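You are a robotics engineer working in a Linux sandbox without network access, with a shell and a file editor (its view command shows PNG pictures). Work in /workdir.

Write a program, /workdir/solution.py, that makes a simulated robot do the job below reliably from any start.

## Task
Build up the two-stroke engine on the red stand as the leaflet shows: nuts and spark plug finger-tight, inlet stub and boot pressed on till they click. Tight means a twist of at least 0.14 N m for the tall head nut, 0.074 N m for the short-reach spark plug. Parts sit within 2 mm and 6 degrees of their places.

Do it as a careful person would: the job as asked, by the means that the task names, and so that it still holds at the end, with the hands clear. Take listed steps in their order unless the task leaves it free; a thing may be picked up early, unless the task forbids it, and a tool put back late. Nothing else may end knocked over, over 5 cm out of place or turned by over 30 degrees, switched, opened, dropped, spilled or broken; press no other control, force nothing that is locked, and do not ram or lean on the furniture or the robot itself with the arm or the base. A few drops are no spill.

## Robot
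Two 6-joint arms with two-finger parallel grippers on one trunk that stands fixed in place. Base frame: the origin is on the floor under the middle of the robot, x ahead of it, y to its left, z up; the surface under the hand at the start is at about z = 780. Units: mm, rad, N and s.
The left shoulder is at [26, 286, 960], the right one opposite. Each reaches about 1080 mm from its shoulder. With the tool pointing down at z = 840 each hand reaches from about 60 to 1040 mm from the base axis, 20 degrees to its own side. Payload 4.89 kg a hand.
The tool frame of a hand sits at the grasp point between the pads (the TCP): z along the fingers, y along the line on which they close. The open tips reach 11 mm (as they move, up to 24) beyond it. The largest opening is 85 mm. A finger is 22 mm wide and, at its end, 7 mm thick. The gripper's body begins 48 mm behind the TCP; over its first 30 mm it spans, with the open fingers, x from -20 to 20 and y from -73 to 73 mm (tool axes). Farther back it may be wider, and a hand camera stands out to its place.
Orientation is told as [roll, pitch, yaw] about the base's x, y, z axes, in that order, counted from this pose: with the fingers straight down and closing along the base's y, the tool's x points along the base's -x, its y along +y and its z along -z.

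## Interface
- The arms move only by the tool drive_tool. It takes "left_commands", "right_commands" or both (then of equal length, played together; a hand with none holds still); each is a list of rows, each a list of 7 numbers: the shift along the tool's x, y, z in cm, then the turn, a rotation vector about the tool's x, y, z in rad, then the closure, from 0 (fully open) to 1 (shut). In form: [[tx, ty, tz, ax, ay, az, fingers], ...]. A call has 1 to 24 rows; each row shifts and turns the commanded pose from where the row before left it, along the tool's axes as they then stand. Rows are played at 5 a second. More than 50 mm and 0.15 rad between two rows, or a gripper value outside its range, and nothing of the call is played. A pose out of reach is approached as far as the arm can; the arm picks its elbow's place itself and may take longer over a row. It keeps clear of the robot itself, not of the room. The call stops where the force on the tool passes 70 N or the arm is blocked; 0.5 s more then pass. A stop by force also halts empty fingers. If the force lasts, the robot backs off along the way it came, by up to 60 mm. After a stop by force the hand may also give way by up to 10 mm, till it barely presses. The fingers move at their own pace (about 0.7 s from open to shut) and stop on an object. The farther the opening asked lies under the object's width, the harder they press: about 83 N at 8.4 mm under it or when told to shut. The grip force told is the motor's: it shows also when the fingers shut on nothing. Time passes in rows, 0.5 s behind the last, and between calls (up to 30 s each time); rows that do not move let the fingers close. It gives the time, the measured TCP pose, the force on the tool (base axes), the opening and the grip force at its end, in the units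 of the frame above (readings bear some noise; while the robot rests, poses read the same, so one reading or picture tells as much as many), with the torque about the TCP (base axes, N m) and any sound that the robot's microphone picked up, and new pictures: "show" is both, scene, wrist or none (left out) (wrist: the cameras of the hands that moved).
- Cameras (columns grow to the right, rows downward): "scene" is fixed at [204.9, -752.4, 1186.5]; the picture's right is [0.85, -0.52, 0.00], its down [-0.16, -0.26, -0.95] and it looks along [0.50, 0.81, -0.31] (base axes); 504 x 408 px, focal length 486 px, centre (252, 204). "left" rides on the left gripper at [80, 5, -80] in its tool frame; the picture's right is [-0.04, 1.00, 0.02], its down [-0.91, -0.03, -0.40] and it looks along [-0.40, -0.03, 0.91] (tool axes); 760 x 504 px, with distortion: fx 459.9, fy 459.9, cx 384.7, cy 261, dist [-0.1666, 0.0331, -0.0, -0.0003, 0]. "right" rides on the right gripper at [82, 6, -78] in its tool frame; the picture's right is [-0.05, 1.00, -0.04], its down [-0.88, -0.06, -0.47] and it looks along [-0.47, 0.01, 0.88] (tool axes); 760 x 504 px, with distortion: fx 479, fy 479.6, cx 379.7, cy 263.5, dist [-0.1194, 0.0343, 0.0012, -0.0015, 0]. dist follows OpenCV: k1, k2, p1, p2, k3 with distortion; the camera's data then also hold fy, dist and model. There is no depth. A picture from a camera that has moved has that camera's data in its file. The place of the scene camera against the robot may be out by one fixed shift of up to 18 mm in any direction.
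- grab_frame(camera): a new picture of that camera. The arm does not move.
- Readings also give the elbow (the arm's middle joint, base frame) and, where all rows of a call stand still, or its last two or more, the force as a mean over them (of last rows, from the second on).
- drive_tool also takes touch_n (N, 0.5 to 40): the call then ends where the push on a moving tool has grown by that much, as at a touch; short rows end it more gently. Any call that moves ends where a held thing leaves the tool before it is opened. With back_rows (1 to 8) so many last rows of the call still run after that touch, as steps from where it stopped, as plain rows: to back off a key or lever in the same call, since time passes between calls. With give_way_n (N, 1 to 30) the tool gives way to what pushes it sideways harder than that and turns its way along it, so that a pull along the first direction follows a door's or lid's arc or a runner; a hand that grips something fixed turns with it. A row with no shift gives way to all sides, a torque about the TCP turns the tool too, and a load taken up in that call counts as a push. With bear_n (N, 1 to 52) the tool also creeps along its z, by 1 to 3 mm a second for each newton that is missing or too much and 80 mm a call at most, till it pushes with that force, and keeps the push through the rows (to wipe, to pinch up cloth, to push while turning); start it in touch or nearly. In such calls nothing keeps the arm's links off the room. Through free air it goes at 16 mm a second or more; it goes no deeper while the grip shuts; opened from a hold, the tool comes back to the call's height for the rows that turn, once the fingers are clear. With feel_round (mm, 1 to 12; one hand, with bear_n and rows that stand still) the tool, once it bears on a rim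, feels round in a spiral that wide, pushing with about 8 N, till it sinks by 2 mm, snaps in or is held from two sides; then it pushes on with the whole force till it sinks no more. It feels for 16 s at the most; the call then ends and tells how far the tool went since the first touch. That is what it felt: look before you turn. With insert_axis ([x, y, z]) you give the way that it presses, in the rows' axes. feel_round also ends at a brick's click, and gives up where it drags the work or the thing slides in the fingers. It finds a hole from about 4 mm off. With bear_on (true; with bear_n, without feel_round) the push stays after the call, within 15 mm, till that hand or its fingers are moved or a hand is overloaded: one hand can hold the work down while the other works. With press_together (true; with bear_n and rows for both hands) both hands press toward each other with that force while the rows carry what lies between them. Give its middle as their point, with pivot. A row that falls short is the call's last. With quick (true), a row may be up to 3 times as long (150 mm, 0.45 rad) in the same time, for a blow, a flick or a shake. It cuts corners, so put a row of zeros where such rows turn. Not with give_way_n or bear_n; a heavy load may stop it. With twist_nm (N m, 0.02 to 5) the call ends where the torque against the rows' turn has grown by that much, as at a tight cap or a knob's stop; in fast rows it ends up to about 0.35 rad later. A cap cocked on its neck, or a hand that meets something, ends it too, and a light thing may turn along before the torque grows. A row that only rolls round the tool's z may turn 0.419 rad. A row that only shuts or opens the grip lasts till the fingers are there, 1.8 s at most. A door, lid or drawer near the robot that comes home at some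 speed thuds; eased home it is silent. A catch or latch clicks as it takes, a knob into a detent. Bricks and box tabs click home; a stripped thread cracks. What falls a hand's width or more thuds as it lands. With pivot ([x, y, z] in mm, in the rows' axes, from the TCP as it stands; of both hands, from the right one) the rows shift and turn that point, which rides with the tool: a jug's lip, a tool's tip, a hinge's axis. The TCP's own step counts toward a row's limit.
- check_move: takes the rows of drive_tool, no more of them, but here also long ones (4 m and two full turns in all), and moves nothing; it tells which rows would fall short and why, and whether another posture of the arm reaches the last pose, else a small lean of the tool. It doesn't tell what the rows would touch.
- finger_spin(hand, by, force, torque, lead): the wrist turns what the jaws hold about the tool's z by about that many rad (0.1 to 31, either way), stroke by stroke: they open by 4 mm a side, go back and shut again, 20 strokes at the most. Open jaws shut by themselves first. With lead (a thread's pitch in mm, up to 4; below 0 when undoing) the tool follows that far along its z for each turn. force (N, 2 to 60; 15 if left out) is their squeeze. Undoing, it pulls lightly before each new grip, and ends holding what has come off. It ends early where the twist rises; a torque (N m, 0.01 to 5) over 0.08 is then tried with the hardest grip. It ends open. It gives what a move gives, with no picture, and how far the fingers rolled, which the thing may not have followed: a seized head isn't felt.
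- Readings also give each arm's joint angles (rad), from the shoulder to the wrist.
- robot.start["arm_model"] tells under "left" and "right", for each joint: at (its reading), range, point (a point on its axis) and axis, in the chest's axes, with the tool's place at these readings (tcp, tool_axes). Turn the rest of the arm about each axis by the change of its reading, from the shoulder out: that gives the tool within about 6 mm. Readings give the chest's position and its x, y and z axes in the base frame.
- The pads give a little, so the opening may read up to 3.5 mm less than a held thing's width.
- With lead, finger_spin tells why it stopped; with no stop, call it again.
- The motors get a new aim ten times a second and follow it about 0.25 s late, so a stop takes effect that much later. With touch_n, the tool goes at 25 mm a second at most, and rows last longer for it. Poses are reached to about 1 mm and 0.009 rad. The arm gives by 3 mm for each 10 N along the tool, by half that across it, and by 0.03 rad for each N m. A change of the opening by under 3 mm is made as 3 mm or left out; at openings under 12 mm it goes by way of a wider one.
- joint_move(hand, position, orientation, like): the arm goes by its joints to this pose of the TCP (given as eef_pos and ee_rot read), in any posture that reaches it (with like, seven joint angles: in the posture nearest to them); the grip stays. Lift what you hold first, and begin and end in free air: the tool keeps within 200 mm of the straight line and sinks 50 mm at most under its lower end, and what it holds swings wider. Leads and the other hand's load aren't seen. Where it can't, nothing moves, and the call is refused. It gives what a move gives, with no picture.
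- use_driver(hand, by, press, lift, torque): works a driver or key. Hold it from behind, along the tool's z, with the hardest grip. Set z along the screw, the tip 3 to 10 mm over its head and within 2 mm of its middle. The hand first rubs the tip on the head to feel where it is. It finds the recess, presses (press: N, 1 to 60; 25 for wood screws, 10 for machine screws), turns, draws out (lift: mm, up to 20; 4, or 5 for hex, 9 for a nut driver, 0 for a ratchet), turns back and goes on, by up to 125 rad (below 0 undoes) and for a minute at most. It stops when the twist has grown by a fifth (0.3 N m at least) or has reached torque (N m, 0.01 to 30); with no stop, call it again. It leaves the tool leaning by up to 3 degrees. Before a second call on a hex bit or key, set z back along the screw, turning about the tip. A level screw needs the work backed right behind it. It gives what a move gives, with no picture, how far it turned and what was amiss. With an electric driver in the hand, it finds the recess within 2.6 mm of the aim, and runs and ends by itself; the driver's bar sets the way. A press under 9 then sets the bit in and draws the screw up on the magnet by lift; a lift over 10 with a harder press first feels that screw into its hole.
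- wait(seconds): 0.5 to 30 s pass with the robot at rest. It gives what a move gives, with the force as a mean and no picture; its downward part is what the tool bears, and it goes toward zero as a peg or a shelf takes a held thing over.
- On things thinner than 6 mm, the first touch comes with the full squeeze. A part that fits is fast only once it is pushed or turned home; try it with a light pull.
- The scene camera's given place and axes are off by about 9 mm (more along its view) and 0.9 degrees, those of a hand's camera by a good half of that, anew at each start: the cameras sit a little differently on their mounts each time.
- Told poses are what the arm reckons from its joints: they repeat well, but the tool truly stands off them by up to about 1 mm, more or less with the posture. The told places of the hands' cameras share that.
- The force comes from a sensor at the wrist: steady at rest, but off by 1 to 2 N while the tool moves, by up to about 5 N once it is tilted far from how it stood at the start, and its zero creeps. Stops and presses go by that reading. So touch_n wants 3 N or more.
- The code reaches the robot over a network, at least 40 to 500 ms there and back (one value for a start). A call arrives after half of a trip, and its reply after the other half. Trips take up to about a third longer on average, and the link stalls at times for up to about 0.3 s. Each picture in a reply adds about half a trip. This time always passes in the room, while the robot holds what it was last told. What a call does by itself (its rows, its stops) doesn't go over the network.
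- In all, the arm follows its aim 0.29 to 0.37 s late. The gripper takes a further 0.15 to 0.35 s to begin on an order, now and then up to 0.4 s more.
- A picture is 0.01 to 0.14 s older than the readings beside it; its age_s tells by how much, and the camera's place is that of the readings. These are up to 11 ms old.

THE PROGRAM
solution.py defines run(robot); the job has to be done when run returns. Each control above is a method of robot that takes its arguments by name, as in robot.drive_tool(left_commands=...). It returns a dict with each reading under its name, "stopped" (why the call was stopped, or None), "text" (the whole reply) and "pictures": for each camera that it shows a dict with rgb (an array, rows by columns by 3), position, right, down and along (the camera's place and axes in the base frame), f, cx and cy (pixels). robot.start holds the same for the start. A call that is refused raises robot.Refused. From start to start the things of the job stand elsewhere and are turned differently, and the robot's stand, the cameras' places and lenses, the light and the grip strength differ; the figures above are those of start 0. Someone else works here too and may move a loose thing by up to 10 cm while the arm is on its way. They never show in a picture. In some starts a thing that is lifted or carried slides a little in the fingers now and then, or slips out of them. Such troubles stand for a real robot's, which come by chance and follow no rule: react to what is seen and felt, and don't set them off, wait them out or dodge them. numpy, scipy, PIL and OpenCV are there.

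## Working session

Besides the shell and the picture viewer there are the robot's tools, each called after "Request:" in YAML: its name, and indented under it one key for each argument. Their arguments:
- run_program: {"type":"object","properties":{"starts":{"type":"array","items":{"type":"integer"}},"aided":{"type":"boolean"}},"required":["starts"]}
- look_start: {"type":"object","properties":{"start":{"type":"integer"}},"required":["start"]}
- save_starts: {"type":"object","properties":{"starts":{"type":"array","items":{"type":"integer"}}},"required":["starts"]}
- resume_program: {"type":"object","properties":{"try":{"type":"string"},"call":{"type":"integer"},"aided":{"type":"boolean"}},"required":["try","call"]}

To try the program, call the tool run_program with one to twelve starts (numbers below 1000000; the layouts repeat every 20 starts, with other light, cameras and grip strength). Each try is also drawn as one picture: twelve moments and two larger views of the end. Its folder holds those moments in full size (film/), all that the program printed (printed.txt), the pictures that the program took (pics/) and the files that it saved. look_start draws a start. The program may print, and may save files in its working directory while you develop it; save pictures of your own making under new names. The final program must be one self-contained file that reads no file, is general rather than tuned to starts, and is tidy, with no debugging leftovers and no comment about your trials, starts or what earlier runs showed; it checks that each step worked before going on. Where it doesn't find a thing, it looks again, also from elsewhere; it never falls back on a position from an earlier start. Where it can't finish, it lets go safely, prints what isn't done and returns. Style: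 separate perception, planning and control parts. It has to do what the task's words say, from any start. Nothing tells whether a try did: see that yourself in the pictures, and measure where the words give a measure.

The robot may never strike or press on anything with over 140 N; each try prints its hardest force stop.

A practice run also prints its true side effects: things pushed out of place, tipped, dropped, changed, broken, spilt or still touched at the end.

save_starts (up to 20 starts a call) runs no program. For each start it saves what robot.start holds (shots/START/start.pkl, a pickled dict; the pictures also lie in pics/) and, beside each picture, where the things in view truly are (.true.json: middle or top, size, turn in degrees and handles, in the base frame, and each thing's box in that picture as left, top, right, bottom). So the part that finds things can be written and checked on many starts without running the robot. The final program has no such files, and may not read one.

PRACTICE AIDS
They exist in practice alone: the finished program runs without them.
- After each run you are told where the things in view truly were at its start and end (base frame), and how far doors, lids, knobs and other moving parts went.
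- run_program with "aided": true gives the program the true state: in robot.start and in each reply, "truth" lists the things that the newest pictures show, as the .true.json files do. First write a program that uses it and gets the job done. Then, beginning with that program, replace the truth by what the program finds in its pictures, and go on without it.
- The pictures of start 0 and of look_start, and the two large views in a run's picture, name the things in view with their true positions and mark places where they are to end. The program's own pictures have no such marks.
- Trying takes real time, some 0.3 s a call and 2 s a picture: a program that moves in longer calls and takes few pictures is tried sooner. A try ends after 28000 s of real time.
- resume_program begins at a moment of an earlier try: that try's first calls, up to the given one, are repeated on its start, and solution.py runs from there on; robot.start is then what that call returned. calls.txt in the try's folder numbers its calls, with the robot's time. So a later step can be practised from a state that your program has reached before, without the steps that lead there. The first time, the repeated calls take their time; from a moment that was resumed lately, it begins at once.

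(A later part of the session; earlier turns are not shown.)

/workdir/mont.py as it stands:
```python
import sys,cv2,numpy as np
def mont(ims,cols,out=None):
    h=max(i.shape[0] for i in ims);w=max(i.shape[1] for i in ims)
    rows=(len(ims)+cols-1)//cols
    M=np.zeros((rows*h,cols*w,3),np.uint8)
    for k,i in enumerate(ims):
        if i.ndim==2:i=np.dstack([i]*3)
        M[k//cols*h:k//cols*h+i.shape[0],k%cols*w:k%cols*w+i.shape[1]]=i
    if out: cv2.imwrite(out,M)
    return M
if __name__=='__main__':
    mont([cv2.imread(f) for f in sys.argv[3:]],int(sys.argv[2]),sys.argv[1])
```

View /workdir/v/a.png

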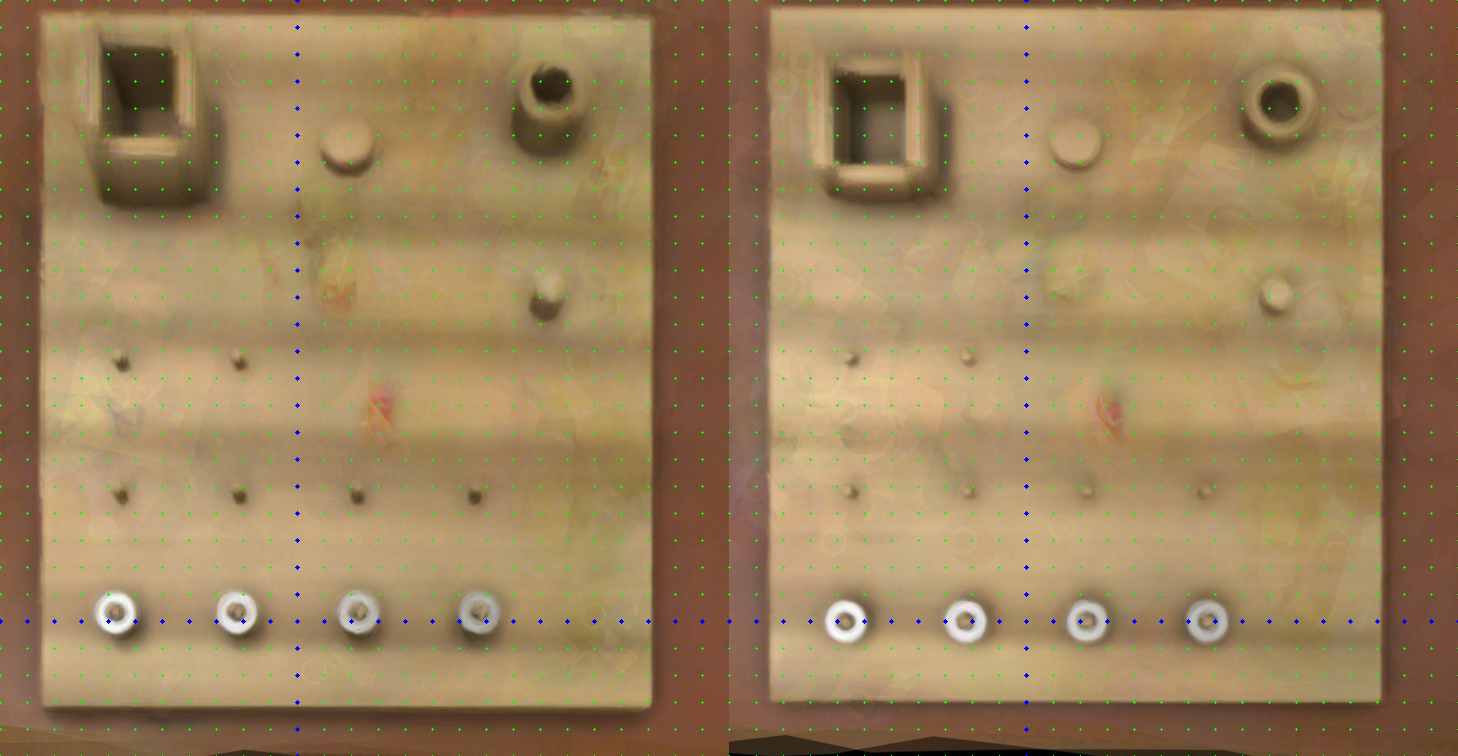

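```bash
cd /workdir && ls && wc -l src/*.py dev/*.py
```

```text
dev
mont.py
pics
runs
shots
solution.py
src
start0
tab.py
tab2.py
v
  106 src/a_geometry.py
  136 src/b_camera.py
  179 src/c_shapes.py
   78 src/d_fit.py
   44 dev/base.py
   13 dev/cam.py
   48 dev/data.py
   20 dev/e1.py
   31 dev/e2.py
   36 dev/e3.py
   13 dev/t1.py
   32 dev/t2.py
   13 dev/t_cal.py
   19 dev/t_fing.py
  768 total
```

```bash
cd /workdir && cat src/a_geometry.py src/b_camera.py
```

```text
"""Builds up the top end of a two-stroke engine with two arms.

The file has five parts: geometry, perception, planning, control and the job itself.
Lengths are in mm and angles in rad, in the robot's base frame unless told otherwise.
"""
from dataclasses import dataclass, field, replace

import cv2
import numpy as np
from scipy import ndimage
from scipy.optimize import least_squares
from scipy.sparse import coo_matrix
from scipy.sparse.csgraph import connected_components
from scipy.spatial.transform import Rotation

# =====================================================================================
# Geometry
# =====================================================================================

UP = np.array([0.0, 0.0, 1.0])
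FLAT = np.array([1.0, 1.0, 0.0])
FINGERS_DOWN = np.diag([-1.0, 1.0, -1.0])


def norm(v):
    return np.linalg.norm(v, axis=-1)


def unit(v):
    v = np.asarray(v, float)
    return v / np.maximum(norm(v), 1e-12)[..., None]


def turn(vector):
    return Rotation.from_rotvec(vector).as_matrix()


def turn_z(angle):
    c, s = np.cos(angle), np.sin(angle)
    return np.array([[c, -s, 0.0], [s, c, 0.0], [0.0, 0.0, 1.0]])


def turn_y(angle):
    c, s = np.cos(angle), np.sin(angle)
    return np.array([[c, 0.0, s], [0.0, 1.0, 0.0], [-s, 0.0, c]])


def turn_vector(matrix):
    return Rotation.from_matrix(matrix).as_rotvec()


def turn_between(a, b):
    """The shortest rotation that takes direction a to direction b."""
    axis = np.cross(a, b)
    return turn(unit(axis) * np.arctan2(norm(axis), np.dot(a, b)))


def wrap(angle, period=2 * np.pi):
    return (angle + period / 2) % period - period / 2


def heading(v):
    return np.arctan2(v[1], v[0])


def at_height(p, z):
    return np.array([p[0], p[1], z], float)


def tool_axes(yaw, lean=0.0):
    """Tool orientation whose fingers lean by `lean` from straight down toward the heading `yaw`."""
    return turn_z(yaw) @ turn_y(-lean) @ FINGERS_DOWN


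@dataclass
class Pose:
    """A rigid frame with a uniform scale."""
    p: np.ndarray
    R: np.ndarray = field(default_factory=lambda: np.eye(3))
    scale: float = 1.0

    def __call__(self, points):
        return np.asarray(points, float) @ self.R.T * self.scale + self.p

    def __matmul__(self, other):
        return Pose(self(other.p), self.R @ other.R, self.scale * other.scale)

    def inverse(self):
        return Pose(-self.R.T @ self.p / self.scale, self.R.T, 1 / self.scale)

    def shifted(self, by):
        return Pose(self.p + by, self.R, self.scale)

    @property
    def yaw(self):
        return heading(self.R[:, 0])

    @property
    def axis(self):
        return self.R[:, 2]

    @property
    def tilt(self):
        return np.arccos(np.clip(self.R[2, 2], -1, 1))


# =====================================================================================
# Perception: cameras
# =====================================================================================

class Mount:
    """How a hand camera truly sits, relative to the place that the robot tells for it."""

    def __init__(self):
        self.error = Pose(np.zeros(3))


class View:
    """One picture with its camera model."""

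    def __init__(self, picture, mount):
        self.rgb = np.ascontiguousarray(picture["rgb"], np.uint8)
        self.mount = mount
        axes = np.array([picture["right"], picture["down"], picture["along"]], float).T
        self.told = Pose(np.array(picture["position"], float), Rotation.from_matrix(axes).as_matrix())
        self.focal = np.array([picture["f"], picture.get("fy", picture["f"])], float)
        self.centre = np.array([picture["cx"], picture["cy"]], float)
        self.dist = np.array(picture.get("dist", np.zeros(5)), float)
        self.free = np.ones(self.rgb.shape[:2], np.uint8)
        self._tones = None

    @property
    def pose(self):
        return self.told @ self.mount.error

    @property
    def tones(self):
        """Brightness and two colour contrasts, relative to the brightness round about."""
        if self._tones is None:
            r, g, b = np.moveaxis(cv2.GaussianBlur(self.rgb.astype(np.float32), (0, 0), 0.7), 2, 0)
            grey = (r + g + b) / 3
            self._tones = np.dstack([grey, r - g, (r + g) / 2 - b]) / (cv2.blur(grey, (41, 41)) + 20)[..., None]
        return self._tones

    def project(self, points):
        pose = self.pose
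        q = (np.asarray(points, float) - pose.p) @ pose.R
        depth = np.maximum(q[..., 2], 1.0)
        x, y = q[..., 0] / depth, q[..., 1] / depth
        k1, k2, p1, p2, k3 = self.dist
        r2 = np.minimum(x * x + y * y, 2.0)
        radial = 1 + r2 * (k1 + r2 * (k2 + r2 * k3))
        u = x * radial + 2 * p1 * x * y + p2 * (r2 + 2 * x * x)
        v = y * radial + p1 * (r2 + 2 * y * y) + 2 * p2 * x * y
        return np.stack([u, v], -1) * self.focal + self.centre

    def camera_rays(self, pixels):
        seen = (np.asarray(pixels, float).reshape(-1, 1, 2) - self.centre) / self.focal
        flat = cv2.undistortPointsIter(seen, np.eye(3), self.dist, None, None, (cv2.TERM_CRITERIA_COUNT, 30, 0))
        return unit(np.c_[flat[:, 0], np.ones(len(flat))])

    def on_level(self, pixels, z):
        """Where the rays through these pixels meet the level plane at height z."""
        pose = self.pose
        rays = self.camera_rays(pixels) @ pose.R.T
        return pose.p + rays * ((z - pose.p[2]) / rays[:, 2:])

    def sees(self, pixels):
        """Which pixels lie inside the picture and are not covered by the hand."""
        return sample(self.free, pixels, cv2.INTER_NEAREST, cv2.BORDER_CONSTANT) > 0


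def sample(image, pixels, how=cv2.INTER_LINEAR, border=cv2.BORDER_REPLICATE):
    pixels = np.asarray(pixels, np.float32)
    grid = pixels if pixels.ndim == 3 else pixels.reshape(-1, 1, 2)
    values = cv2.remap(image, grid, None, how, borderMode=border)
    return values.reshape(pixels.shape[:-1] + image.shape[2:])


def feature_tracks(views):
    """Points seen in several views, as arrays of (track number, view number, ray in the camera)."""
    sift = cv2.SIFT_create(1500, contrastThreshold=0.012)
    rays, descriptors = [], []
    for view in views:
        grey = cv2.cvtColor(view.rgb, cv2.COLOR_RGB2GRAY)
        keys, described = sift.detectAndCompute(grey, cv2.erode(view.free, np.ones((15, 15))))
        small = [i for i, key in enumerate(keys) if key.size < 14]
        rays.append(view.camera_rays(np.array([keys[i].pt for i in small]) - 0.25))
        descriptors.append(described[small])
    first = np.cumsum([0] + [len(r) for r in rays])
    links = []
    for a in range(len(views)):
        for b in range(a):
            matches = cv2.BFMatcher().knnMatch(descriptors[a], descriptors[b], k=2)
            pairs = np.array([(m.queryIdx, m.trainIdx) for m, n in matches if m.distance < 0.75 * n.distance], int)
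            pairs = pairs.reshape(-1, 2)
            one, two = views[a].pose, views[b].pose
            across = unit(np.cross(rays[a][pairs[:, 0]] @ one.R.T, rays[b][pairs[:, 1]] @ two.R.T))
            links.append(pairs[np.abs(across @ (one.p - two.p)) < 30] + first[[a, b]])
    links = np.vstack(links)
    graph = coo_matrix((np.ones(len(links)), links.T), shape=(first[-1], first[-1]))
    track = connected_components(graph, directed=False)[1]
    owner = np.repeat(np.arange(len(views)), np.diff(first))
    counts = np.zeros((track.max() + 1, len(views)), int)
    np.add.at(counts, (track, owner), 1)
    keep = ((counts.max(1) == 1) & (counts.sum(1) > 1))[track]
    return track[keep], owner[keep], np.vstack(rays)[keep]


def triangulate(track, origins, rays):
    across = np.eye(3) - rays[:, :, None] * rays[:, None, :]
    lhs = np.tile(np.eye(3) * 1e-9, (track.max() + 1, 1, 1))
    rhs = np.zeros((track.max() + 1, 3, 1))
    np.add.at(lhs, track, across)
    np.add.at(rhs, track, across @ origins[:, :, None])
    return np.linalg.solve(lhs, rhs)[track, :, 0]


def calibrate(views):
    """Sets the views' mount so that their rays meet. Returns the points seen and their spread in pixels."""
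    track, owner, rays = feature_tracks(views)
    places = np.array([view.told.p for view in views])
    axes = np.array([view.told.R for view in views])

    def misses(x, use):
        origins = (places + axes @ x[:3])[owner[use]]
        world = np.einsum("nij,nj->ni", (axes @ turn(x[3:] / 500))[owner[use]], rays[use])
        points = triangulate(track[use], origins, world)
        return (unit(points - origins) - world) * views[0].focal[0], points

    x = np.zeros(6)
    every = np.ones(len(track), bool)
    for limit, softness in ((25, 2.0), (4, 0.7), (1.8, 0.4)):
        miss, points = misses(x, every)
        wrong = (norm(miss) > limit) | (np.abs(points[:, 2] - 860) > 160)
        use = ~np.isin(track, track[wrong])
        x = least_squares(lambda x: np.r_[misses(x, use)[0].ravel(), x / 50], x, loss="soft_l1", f_scale=softness).x
    views[0].mount.error = Pose(x[:3], turn(x[3:] / 500))
    miss, points = misses(x, use)
    return points, np.median(norm(miss))
```

```bash
cd /workdir && cat src/c_shapes.py src/d_fit.py dev/base.py dev/data.py
```

```text
# =====================================================================================
# Perception: shapes of the parts, at nominal size, with the origin at the foot of the axis
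# =====================================================================================

def disc(diameter, x=0.0, y=0.0, sides=None):
    sides = sides or int(np.clip(4 * round(diameter / 3), 16, 48))
    angles = (np.arange(sides) + 0.5) * 2 * np.pi / sides
    return np.c_[np.cos(angles), np.sin(angles)] * diameter / 2 / np.cos(np.pi / sides) + [x, y]


def slab(width, depth, radius=0.0, x=0.0, y=0.0):
    """Outline of a rectangle with rounded corners."""
    outline = []
    for k, corner in enumerate([(1, 1), (-1, 1), (-1, -1), (1, -1)]):
        angles = np.pi / 2 * (k + np.linspace(0, 1, 3 + int(radius / 3) if radius else 1))
        middle = np.multiply(corner, [width / 2 - radius, depth / 2 - radius])
        outline.append(middle + radius * np.c_[np.cos(angles), np.sin(angles)])
    return np.vstack(outline) + [x, y]


class Shape:
    """A body made of convex prisms, with the edges that a camera can see on it."""

    def __init__(self, spacing=2.0):
        self.spacing = spacing
        self.planes = []
        self.edges = np.zeros((0, 4, 3))        # place, tangent and the two faces' normals
        self.sharp = np.zeros(0, bool)
        self.skin = np.zeros((0, 3))

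    def _along(self, a, b):
        count = max(1, int(round(norm(b - a) / self.spacing)))
        return a + np.outer((np.arange(count) + 0.5) / count, b - a)

    def _edge(self, a, b, one, other, sharp):
        rows = [(p, unit(b - a), one, other) for p in self._along(a, b)]
        self.edges = np.concatenate([self.edges, rows])
        self.sharp = np.r_[self.sharp, [sharp] * len(rows)]

    def solid(self, outline, low, high, shows="top sides bottom", frame=Pose(np.zeros(3)), taper=1.0):
        """Adds a prism. `shows` names those of its edges that stand out in a picture."""
        middle = outline.mean(0)
        foot = frame(np.c_[outline, np.full(len(outline), low)])
        top = frame(np.c_[middle + (outline - middle) * taper, np.full(len(outline), high)])
        walls = unit(np.cross(np.roll(foot, -1, 0) - foot, top - foot))
        normals = np.vstack([walls, frame.axis, -frame.axis])
        self.planes.append((normals, np.sum(normals * np.vstack([foot, top[0], foot[0]]), 1)))
        for i, wall in enumerate(walls):
            j = (i + 1) % len(walls)
            lines = {"top": (top[i], top[j], frame.axis, True),
                     "bottom": (foot[i], foot[j], -frame.axis, True),
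                     "sides": (foot[i], top[i], walls[i - 1], wall @ walls[i - 1] < 0.3)}
            for name, (a, b, beside, sharp) in lines.items():
                self.skin = np.vstack([self.skin, a, self._along(a, b)])
                if name in shows:
                    self._edge(a, b, wall, beside, sharp)
        return self

    def mark(self, outline, z, facing=1, frame=Pose(np.zeros(3))):
        """Adds an outline that lies in a face, such as the rim of a hole."""
        ring = frame(np.c_[outline, np.full(len(outline), z)])
        for a, b in zip(ring, np.roll(ring, -1, 0)):
            self._edge(a, b, facing * frame.axis, facing * frame.axis, True)
        return self

    def hides(self, points, eye, margin=-0.25):
        """Which points the body covers, seen from eye."""
        hidden = np.zeros(len(points), bool)
        sight = unit(eye - points)
        for normals, offsets in self.planes:
            rate = sight @ normals.T
            rate[np.abs(rate) < 1e-9] = 1e-9
            meet = (offsets + margin - points @ normals.T) / rate
            enter = np.where(rate < 0, meet, 0).max(1)
            hidden |= np.maximum(enter, 0) < np.where(rate > 0, meet, np.inf).min(1)
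        return hidden

    def outline_from(self, eye):
        """Places and tangents of the edges that are visible from eye."""
        facing = np.einsum("nij,nj->ni", self.edges[:, 2:], eye - self.edges[:, 0]) > 0
        edges = self.edges[np.where(self.sharp, facing.any(1), facing[:, 0] != facing[:, 1])]
        edges = edges[~self.hides(edges[:, 0], eye)]
        return edges[:, 0], edges[:, 1]

    def distance(self, points):
        """A lower bound of each point's distance from the body, below zero inside it."""
        return np.min([(points @ normals.T - offsets).max(-1) for normals, offsets in self.planes], 0)


STUDS = np.array([(-28.0, -28.0), (28.0, 28.0), (28.0, -28.0), (-28.0, 28.0)])   # dowels go on the first two
INLET = np.array([74.0, 0.0, 80.0])
DECK_Z, STUD_TOP_Z = 92.0, 190.0
FACING_FRONT = Pose(np.zeros(3), turn([np.pi / 2, 0, 0]))


def crankcase_shape():
    shape = Shape(3.0)
    shape.solid(slab(210, 150, 0, 14), 0, 12, "top")
    shape.solid(slab(82, 82, 13), 12, DECK_Z, "top").mark(disc(47.4), DECK_Z)
    shape.solid(disc(40), DECK_Z, 116.6, "top sides")
    shape.solid(slab(44, 50, 1, INLET[0]), 25, INLET[2], "top").mark(slab(25.5, 31.5, 1, INLET[0]), INLET[2])
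    shape.solid(slab(160, 50, 0, 25), 25, 56, "")
    shape.solid(disc(56, 0, 45), -66, -41, "", FACING_FRONT).solid(disc(13, 0, 45), 41, 66, "", FACING_FRONT)
    for k, (x, y) in enumerate(STUDS):
        shape.solid(disc(5.6, x, y), DECK_Z, 174, "sides").solid(disc(6, x, y), 174, STUD_TOP_Z, "top sides")
        if k < 2:
            shape.mark(disc(10.3, x, y), DECK_Z)
    return shape


def plate_shape(side, radius, height, hole, bore, bevel=0.0):
    shape = Shape().solid(slab(side, side, radius), 0, height - bevel, "top").mark(disc(bore), height)
    for x, y in STUDS:
        shape.mark(disc(hole, x, y), height)
    return shape


def barrel_shape():
    shape = plate_shape(84, 13, 79, 10.3, 40.4, 1.1)
    shape.solid(disc(27, 0, 37.5), 42, 55, "top sides", FACING_FRONT).mark(disc(20, 0, 37.5), 55, 1, FACING_FRONT)
    return shape.solid(slab(48, 14, 0, 0, 37.5), 50, 55, frame=FACING_FRONT)


def head_shape():
    shape = Shape().solid(slab(84, 84, 14), 0, 8, "top")
    for x, y in STUDS:
        shape.solid(disc(16, x, y), 8, 16, "top").mark(disc(7, x, y), 16)
    shape.solid(disc(23), 8, 11.2, "top").mark(disc(14.7), 11.2)
    fins = [(25, x, y) for x in (-29, 29) for y in (-14, -7, 0, 7, 14)]
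    fins += [(29, 0, side * y) for side in (-1, 1) for y in (21, 28, 35, 40.6)]
    for length, x, y in fins:
        shape.solid(slab(length, 2, 0, x, y), 8, 23.6, "top")
    return shape


def reed_shape():
    shape = Shape().solid(slab(40, 46, 5), 25, 29, "top bottom")
    shape.solid(disc(21.7), 29, 40, "top sides").mark(disc(17), 40)
    wedge = np.array([(-2.0, 0.0), (2.0, 0.0), (12.0, 25.0), (-12.0, 25.0)])
    return shape.solid(wedge, -15, 15, frame=FACING_FRONT)


def tube_shape(outer, inner, height, spacing):
    return Shape(spacing).solid(disc(outer), 0, height).mark(disc(inner), height).mark(disc(inner), 0, -1)


def nut_shape():
    shape = Shape(1.2).solid(disc(14), 0, 1.3).solid(disc(12, sides=6), 1.3, 20, "top sides")
    return shape.mark(disc(6), 20).mark(disc(6), 0, -1)


def plug_shape():
    shape = Shape(1.2).solid(disc(13.6), 0, 10.3, "sides bottom").solid(disc(20), 10.3, 18, "sides bottom")
    shape.solid(disc(20.8, sides=6), 18, 27).solid(disc(13), 27, 52, "sides")
    return shape.solid(disc(13), 52, 54, "sides", taper=0.55).solid(disc(6), 54, 61, "top sides")


def boot_shape():
    shape = Shape().solid(disc(21), 0, 26, "sides bottom").mark(disc(13), 0, -1)
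    shape.solid(disc(21), 26, 29, "sides", taper=0.88).solid(disc(18.5), 29, 42, "sides")
    return shape.solid(disc(18.5), 42, 44, "top sides", taper=0.8)


SHAPES = {
    "crankcase": crankcase_shape(),
    "reed block": reed_shape(),
    "inlet stub": tube_shape(30.7, 22.4, 32, 2.0),
    "dowel": tube_shape(10, 6.6, 14, 1.5),
    "base gasket": plate_shape(76, 10, 1.2, 10.6, 49),
    "barrel": barrel_shape(),
    "head gasket": plate_shape(76, 10, 0.8, 7, 41.5),
    "head": head_shape(),
    "washer": Shape().solid(disc(15), 0, 1.6, "top").mark(disc(6.8), 1.6),
    "nut": nut_shape(),
    "spark plug": plug_shape(),
    "boot": boot_shape(),
}


# =====================================================================================
# Perception: laying shapes over pictures
# =====================================================================================

def visible_edges(shape, pose, view, covers=()):
    """The shape's edge points in a view: places on the shape, pixels and normals in the picture."""
    points, tangents = shape.outline_from(pose.inverse()(view.pose.p))
    pixels = view.project(pose(points))
    step = view.project(pose(points + 0.5 * tangents)) - pixels
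    keep = view.sees(pixels) & (norm(step) > 0.15 * np.median(norm(step)))
    for body, place in covers:
        inside = place.inverse()
        keep &= ~body.hides(inside(pose(points)), inside(view.pose.p), 0.5)
    return points[keep], pixels[keep], unit(step[keep])[:, ::-1] * [1, -1]


def edge_offsets(view, pixels, normals, reach):
    """For each point, the distance along its normal to the most fitting edge, and how clear that is (0 to 1)."""
    steps = np.arange(-reach - 1, reach + 1.01, 0.5)
    line = pixels[:, None] + steps[None, :, None] * normals[:, None]
    along = (normals[:, ::-1] * [1, -1])[:, None]
    before, at, after = (sample(view.tones, line + k * along) for k in (-1, 0, 1))
    mean = (before + at + after) / 3
    across = np.sum((mean[:, 2:] - mean[:, :-2]) ** 2, 2)
    askew = np.sum((after - before) ** 2, 2)[:, 1:-1] / 4
    slope = np.sqrt(np.maximum(across - 3 * askew, 0))
    peak = (slope[:, 1:-1] >= slope[:, :-2]) & (slope[:, 1:-1] > slope[:, 2:])
    clarity = peak * slope[:, 1:-1] ** 2 / (slope[:, 1:-1] ** 2 + 0.04 ** 2)
    best = np.argmax(clarity * slope[:, 1:-1] ** 0.3 * np.exp(-0.5 * (steps[2:-2] / reach) ** 2), 1)
    rows = np.arange(len(best))
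    a, b, c = (np.sqrt(across[rows, best + k]) for k in range(3))
    return steps[best + 2] + 0.5 * np.clip((c - a) / (2 * (2 * b - a - c) + 1e-9), -1, 1), clarity[rows, best]


def support(shape, pose, views, covers=(), sharpness=0.9):
    """The share (0 to 1) of the shape's visible edges that the pictures bear out."""
    scores = [np.zeros(8)]
    for view in views:
        _, pixels, normals = visible_edges(shape, pose, view, covers)
        if len(pixels):
            offsets, clarity = edge_offsets(view, pixels, normals, 2.0)
            scores.append(clarity * np.exp(-0.5 * (offsets / sharpness) ** 2))
    return float(np.concatenate(scores).mean())


def nudged(pose, x, about):
    """The pose shifted by x[:3], and turned by x[3:6] and scaled by exp(x[6]) about a point of its own."""
    R, scale = turn(x[3:6]) @ pose.R, pose.scale * np.exp(x[6])
    return Pose(pose(about) + x[:3] - R @ about * scale, R, scale)


def fit(shape, guess, views, shift=5.0, rise=2.0, tilt=0.0, yaw=0.2, size=0.0, covers=(), reaches=(6, 4, 3, 2, 2)):
    """Moves the shape from a guessed pose onto the pictures' edges. The keywords tell how unsure the guess is."""
    doubt = np.array([shift, shift, rise, tilt, tilt, yaw, size]) + 1e-7
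    about = shape.edges[:, 0].mean(0)
    x = np.zeros(7)
    for reach in reaches:
        pose = nudged(guess, x, about)
        slopes, offsets, weights = [np.zeros((1, 7))], [[0.0]], [[0.0]]
        for view in views:
            points, pixels, normals = visible_edges(shape, pose, view, covers)
            if len(points):
                offset, clarity = edge_offsets(view, pixels, normals, reach)
                world = pose(points)
                pull = np.einsum("knj,nj->nk", view.project(world + 0.1 * np.eye(3)[:, None]) - pixels, normals) / 0.1
                arm = world - pose(about)
                slopes.append(np.c_[pull, np.cross(arm, pull), np.sum(arm * pull, 1)])
                offsets.append(offset)
                weights.append(clarity)
        slopes, offsets, weights = np.vstack(slopes) * doubt, np.concatenate(offsets), np.concatenate(weights)
        step = np.zeros(7)
        for softness in np.array([1.0, 0.6, 0.4, 0.3, 0.25]) * reach:
            weighted = slopes.T * (weights / (1 + ((offsets - slopes @ step) / softness) ** 2) ** 2)
            step = np.linalg.solve(weighted @ slopes + 2 * np.eye(7), weighted @ offsets - 2 * x / doubt)
        x += step * doubt
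    return nudged(guess, x, about)


import numpy as np, cv2, pickle, json
from scipy.spatial.transform import Rotation as Rot
R0=np.diag([-1.,1.,-1.])
def unit(v):
    v=np.asarray(v,float); return v/np.linalg.norm(v)
def rv(v): return Rot.from_rotvec(v).as_matrix()
def rz(a): return rv([0,0,a])
def down(yaw): return rz(yaw)@R0
class H:
    def __init__(s,robot,side):
        s.r=robot; s.side=side; s.last=robot.start; s.g=1-s.last[side+'_width']/85.
        s.g=min(max(s.g,0),1)
        pic=robot.start['pictures'].get(side) if robot.start.get('pictures') else None
        if pic is None: pic=s.snap()
        p,R=s.pose()
        s.cR=R.T@np.array([pic['right'],pic['down'],pic['along']]).T; s.cp=R.T@(np.array(pic['position'])-p)
    def pose(s):
        return np.array(s.last[s.side+'_eef_pos'],float), Rot.from_euler('xyz',s.last[s.side+'_ee_rot']).as_matrix()@R0
    def rows(s,p1,R1,step=45,rstep=0.14,p=None,R=None):
        if p is None: p,R=s.pose()
        if R1 is None: R1=R
        w=Rot.from_matrix(R.T@R1).as_rotvec(); d=np.asarray(p1,float)-p
        n=int(max(1,np.ceil(np.linalg.norm(d)/step),np.ceil(np.linalg.norm(w)/rstep)))
        out=[]
        for i in range(n):
            out.append([*map(float,(R@rv(w*i/n)).T@d/n/10),*map(float,w/n),float(s.g)])
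        return out
    def drive(s,rows,**kw):
        for i in range(0,len(rows),24):
            s.last=s.r.drive_tool(**{s.side+'_commands':rows[i:i+24]},**kw)
            if s.last['stopped']: print('STOP',s.last['stopped']); break
        return s.last
    def go(s,p,R=None,step=45,rstep=0.14,**kw):
        return s.drive(s.rows(p,R,step,rstep),**kw)
    def grip(s,w):
        s.g=float(np.clip(1-w/85.,0,1)); return s.drive([[0,0,0,0,0,0,s.g]])
    def snap(s,cam=None):
        s.fr=s.r.grab_frame(camera=cam or s.side); return s.fr['pictures'][cam or s.side]
    def look(s,target,R,dist):
        c=np.asarray(target,float)-R@s.cR@unit([0,-0.15,1])*dist
        s.go(c-R@s.cp,R); return s.snap()
    def show(s,t=''):
        L=s.last;d=s.side
        print(t,L['time_s'],L[d+'_eef_pos'],L[d+'_ee_rot'],'F',L[d+'_force'],'T',L[d+'_wrist_torque'],'w',L[d+'_width'],L[d+'_finger_force'],L['stopped'])
import glob,pickle,sys,os,time,json
sys.path.insert(0,'/workdir')
from mont import mont
for f in sorted(glob.glob('/workdir/src/*.py')): exec(compile(open(f).read(),f,'exec'))
np.set_printoptions(precision=2,suppress=True,linewidth=170)
def survey(s):
    d=[x for x in glob.glob(f'/workdir/runs/00[567]_start{s}')][0]
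    L=pickle.load(open(d+'/log.pkl','rb')); fs=sorted(glob.glob(d+'/pics/*.png'))[3:]
    M={'left':Mount(),'right':Mount()}; out=[]
    for e,f in zip(L['log'],fs):
        assert e['side'] in f
        v=View(dict(e['cam'],rgb=cv2.imread(f)[:,:,::-1]),M[e['side']]); v.tag=e['tag']; v.side=e['side']; v.read=e['read']; v.target=e['target']
        v.tool=Pose(np.array(e['read'][v.side+'_eef_pos']),Rotation.from_euler('xyz',e['read'][v.side+'_ee_rot']).as_matrix()@FINGERS_DOWN)
        if 'mask_hand' in globals(): mask_hand(v,v.tool,85)
        out.append(v)
    cf=f'/workdir/dev/cal/{s}.pkl'
    if os.path.exists(cf):
        for k,(p,R) in pickle.load(open(cf,'rb')).items(): M[k].error=Pose(p,R)
    return out,L['truth']
def scale_of(T):
    nom={'finn':(84,97,79),'gree':(76,76),'cyli':(84,84,24),'reed':(40,46,40),'rubb':(31,31,32)}
    a=np.array([(x,n) for t in T for x,n in zip(t.get('size',()),nom.get(t['name'][:4],()))]); return a[:,0]@a[:,1]/(a[:,1]@a[:,1])
def rect(v,pose,z,x0,x1,y0,y1,k=4,grid=10):
    X,Y=np.meshgrid(np.arange(x0,x1,1/k),np.arange(y1,y0,-1/k))
    im=sample(v.rgb,v.project(pose(np.dstack([X,Y,X*0+z]))),cv2.INTER_CUBIC,cv2.BORDER_CONSTANT)[:,:,::-1].copy()
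    for x in range(-300,300,grid):
        for y in range(-300,300,grid): cv2.circle(im,(int((x-x0)*k),int((y1-y)*k)),2 if x==0 or y==0 else 1,(0,255,0) if x*y else (255,0,0),-1)
    return im
def tpose(T,name,i=0):
    t=[t for t in T if t['name'].startswith(name)][i]
    return Pose(np.array([*t['centre'][:2],t['foot_top_z'][0]]),turn_z(np.radians(t['yaw'])),scale_of(T))
def runview(f,mount):
    return View(dict(json.load(open(f+'.json')),rgb=cv2.imread(f+'.png')[:,:,::-1]),mount)
def overlay(v,items,k=2,half=None,covers=(),centre=None,gain=1):
    im=cv2.resize(v.rgb[:,:,::-1],None,fx=k,fy=k,interpolation=cv2.INTER_CUBIC); allp=[]
    if gain!=1: im=cv2.convertScaleAbs(im,alpha=gain)
    for sh,po in items:
        sh=SHAPES[sh] if isinstance(sh,str) else sh
        _,px,n=visible_edges(sh,po,v,covers); allp.append(v.project(po(sh.edges[:,0].mean(0))))
        if not len(px): continue
        o,c=edge_offsets(v,px,n,2.)
        for p,g in zip(px,c*np.exp(-.5*o*o/.81)): cv2.circle(im,tuple(np.round(((p+.5)*k-.5)*8).astype(int)),7,(0,255,0) if g>.4 else (255,0,255),-1,cv2.LINE_AA,3)
    if half:
        c=(np.mean(allp,0) if centre is None else v.project(centre))*k
        im=cv2.warpAffine(im,np.array([[1,0,round(half-c[0])],[0,1,round(half-c[1])]],float),(2*half,2*half))
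    return im
def label(im,t,y=14):
    im=np.ascontiguousarray(im); cv2.putText(im,str(t),(3,y),0,.45,(0,0,0),3); cv2.putText(im,str(t),(3,y),0,.45,(255,255,255),1); return im
```

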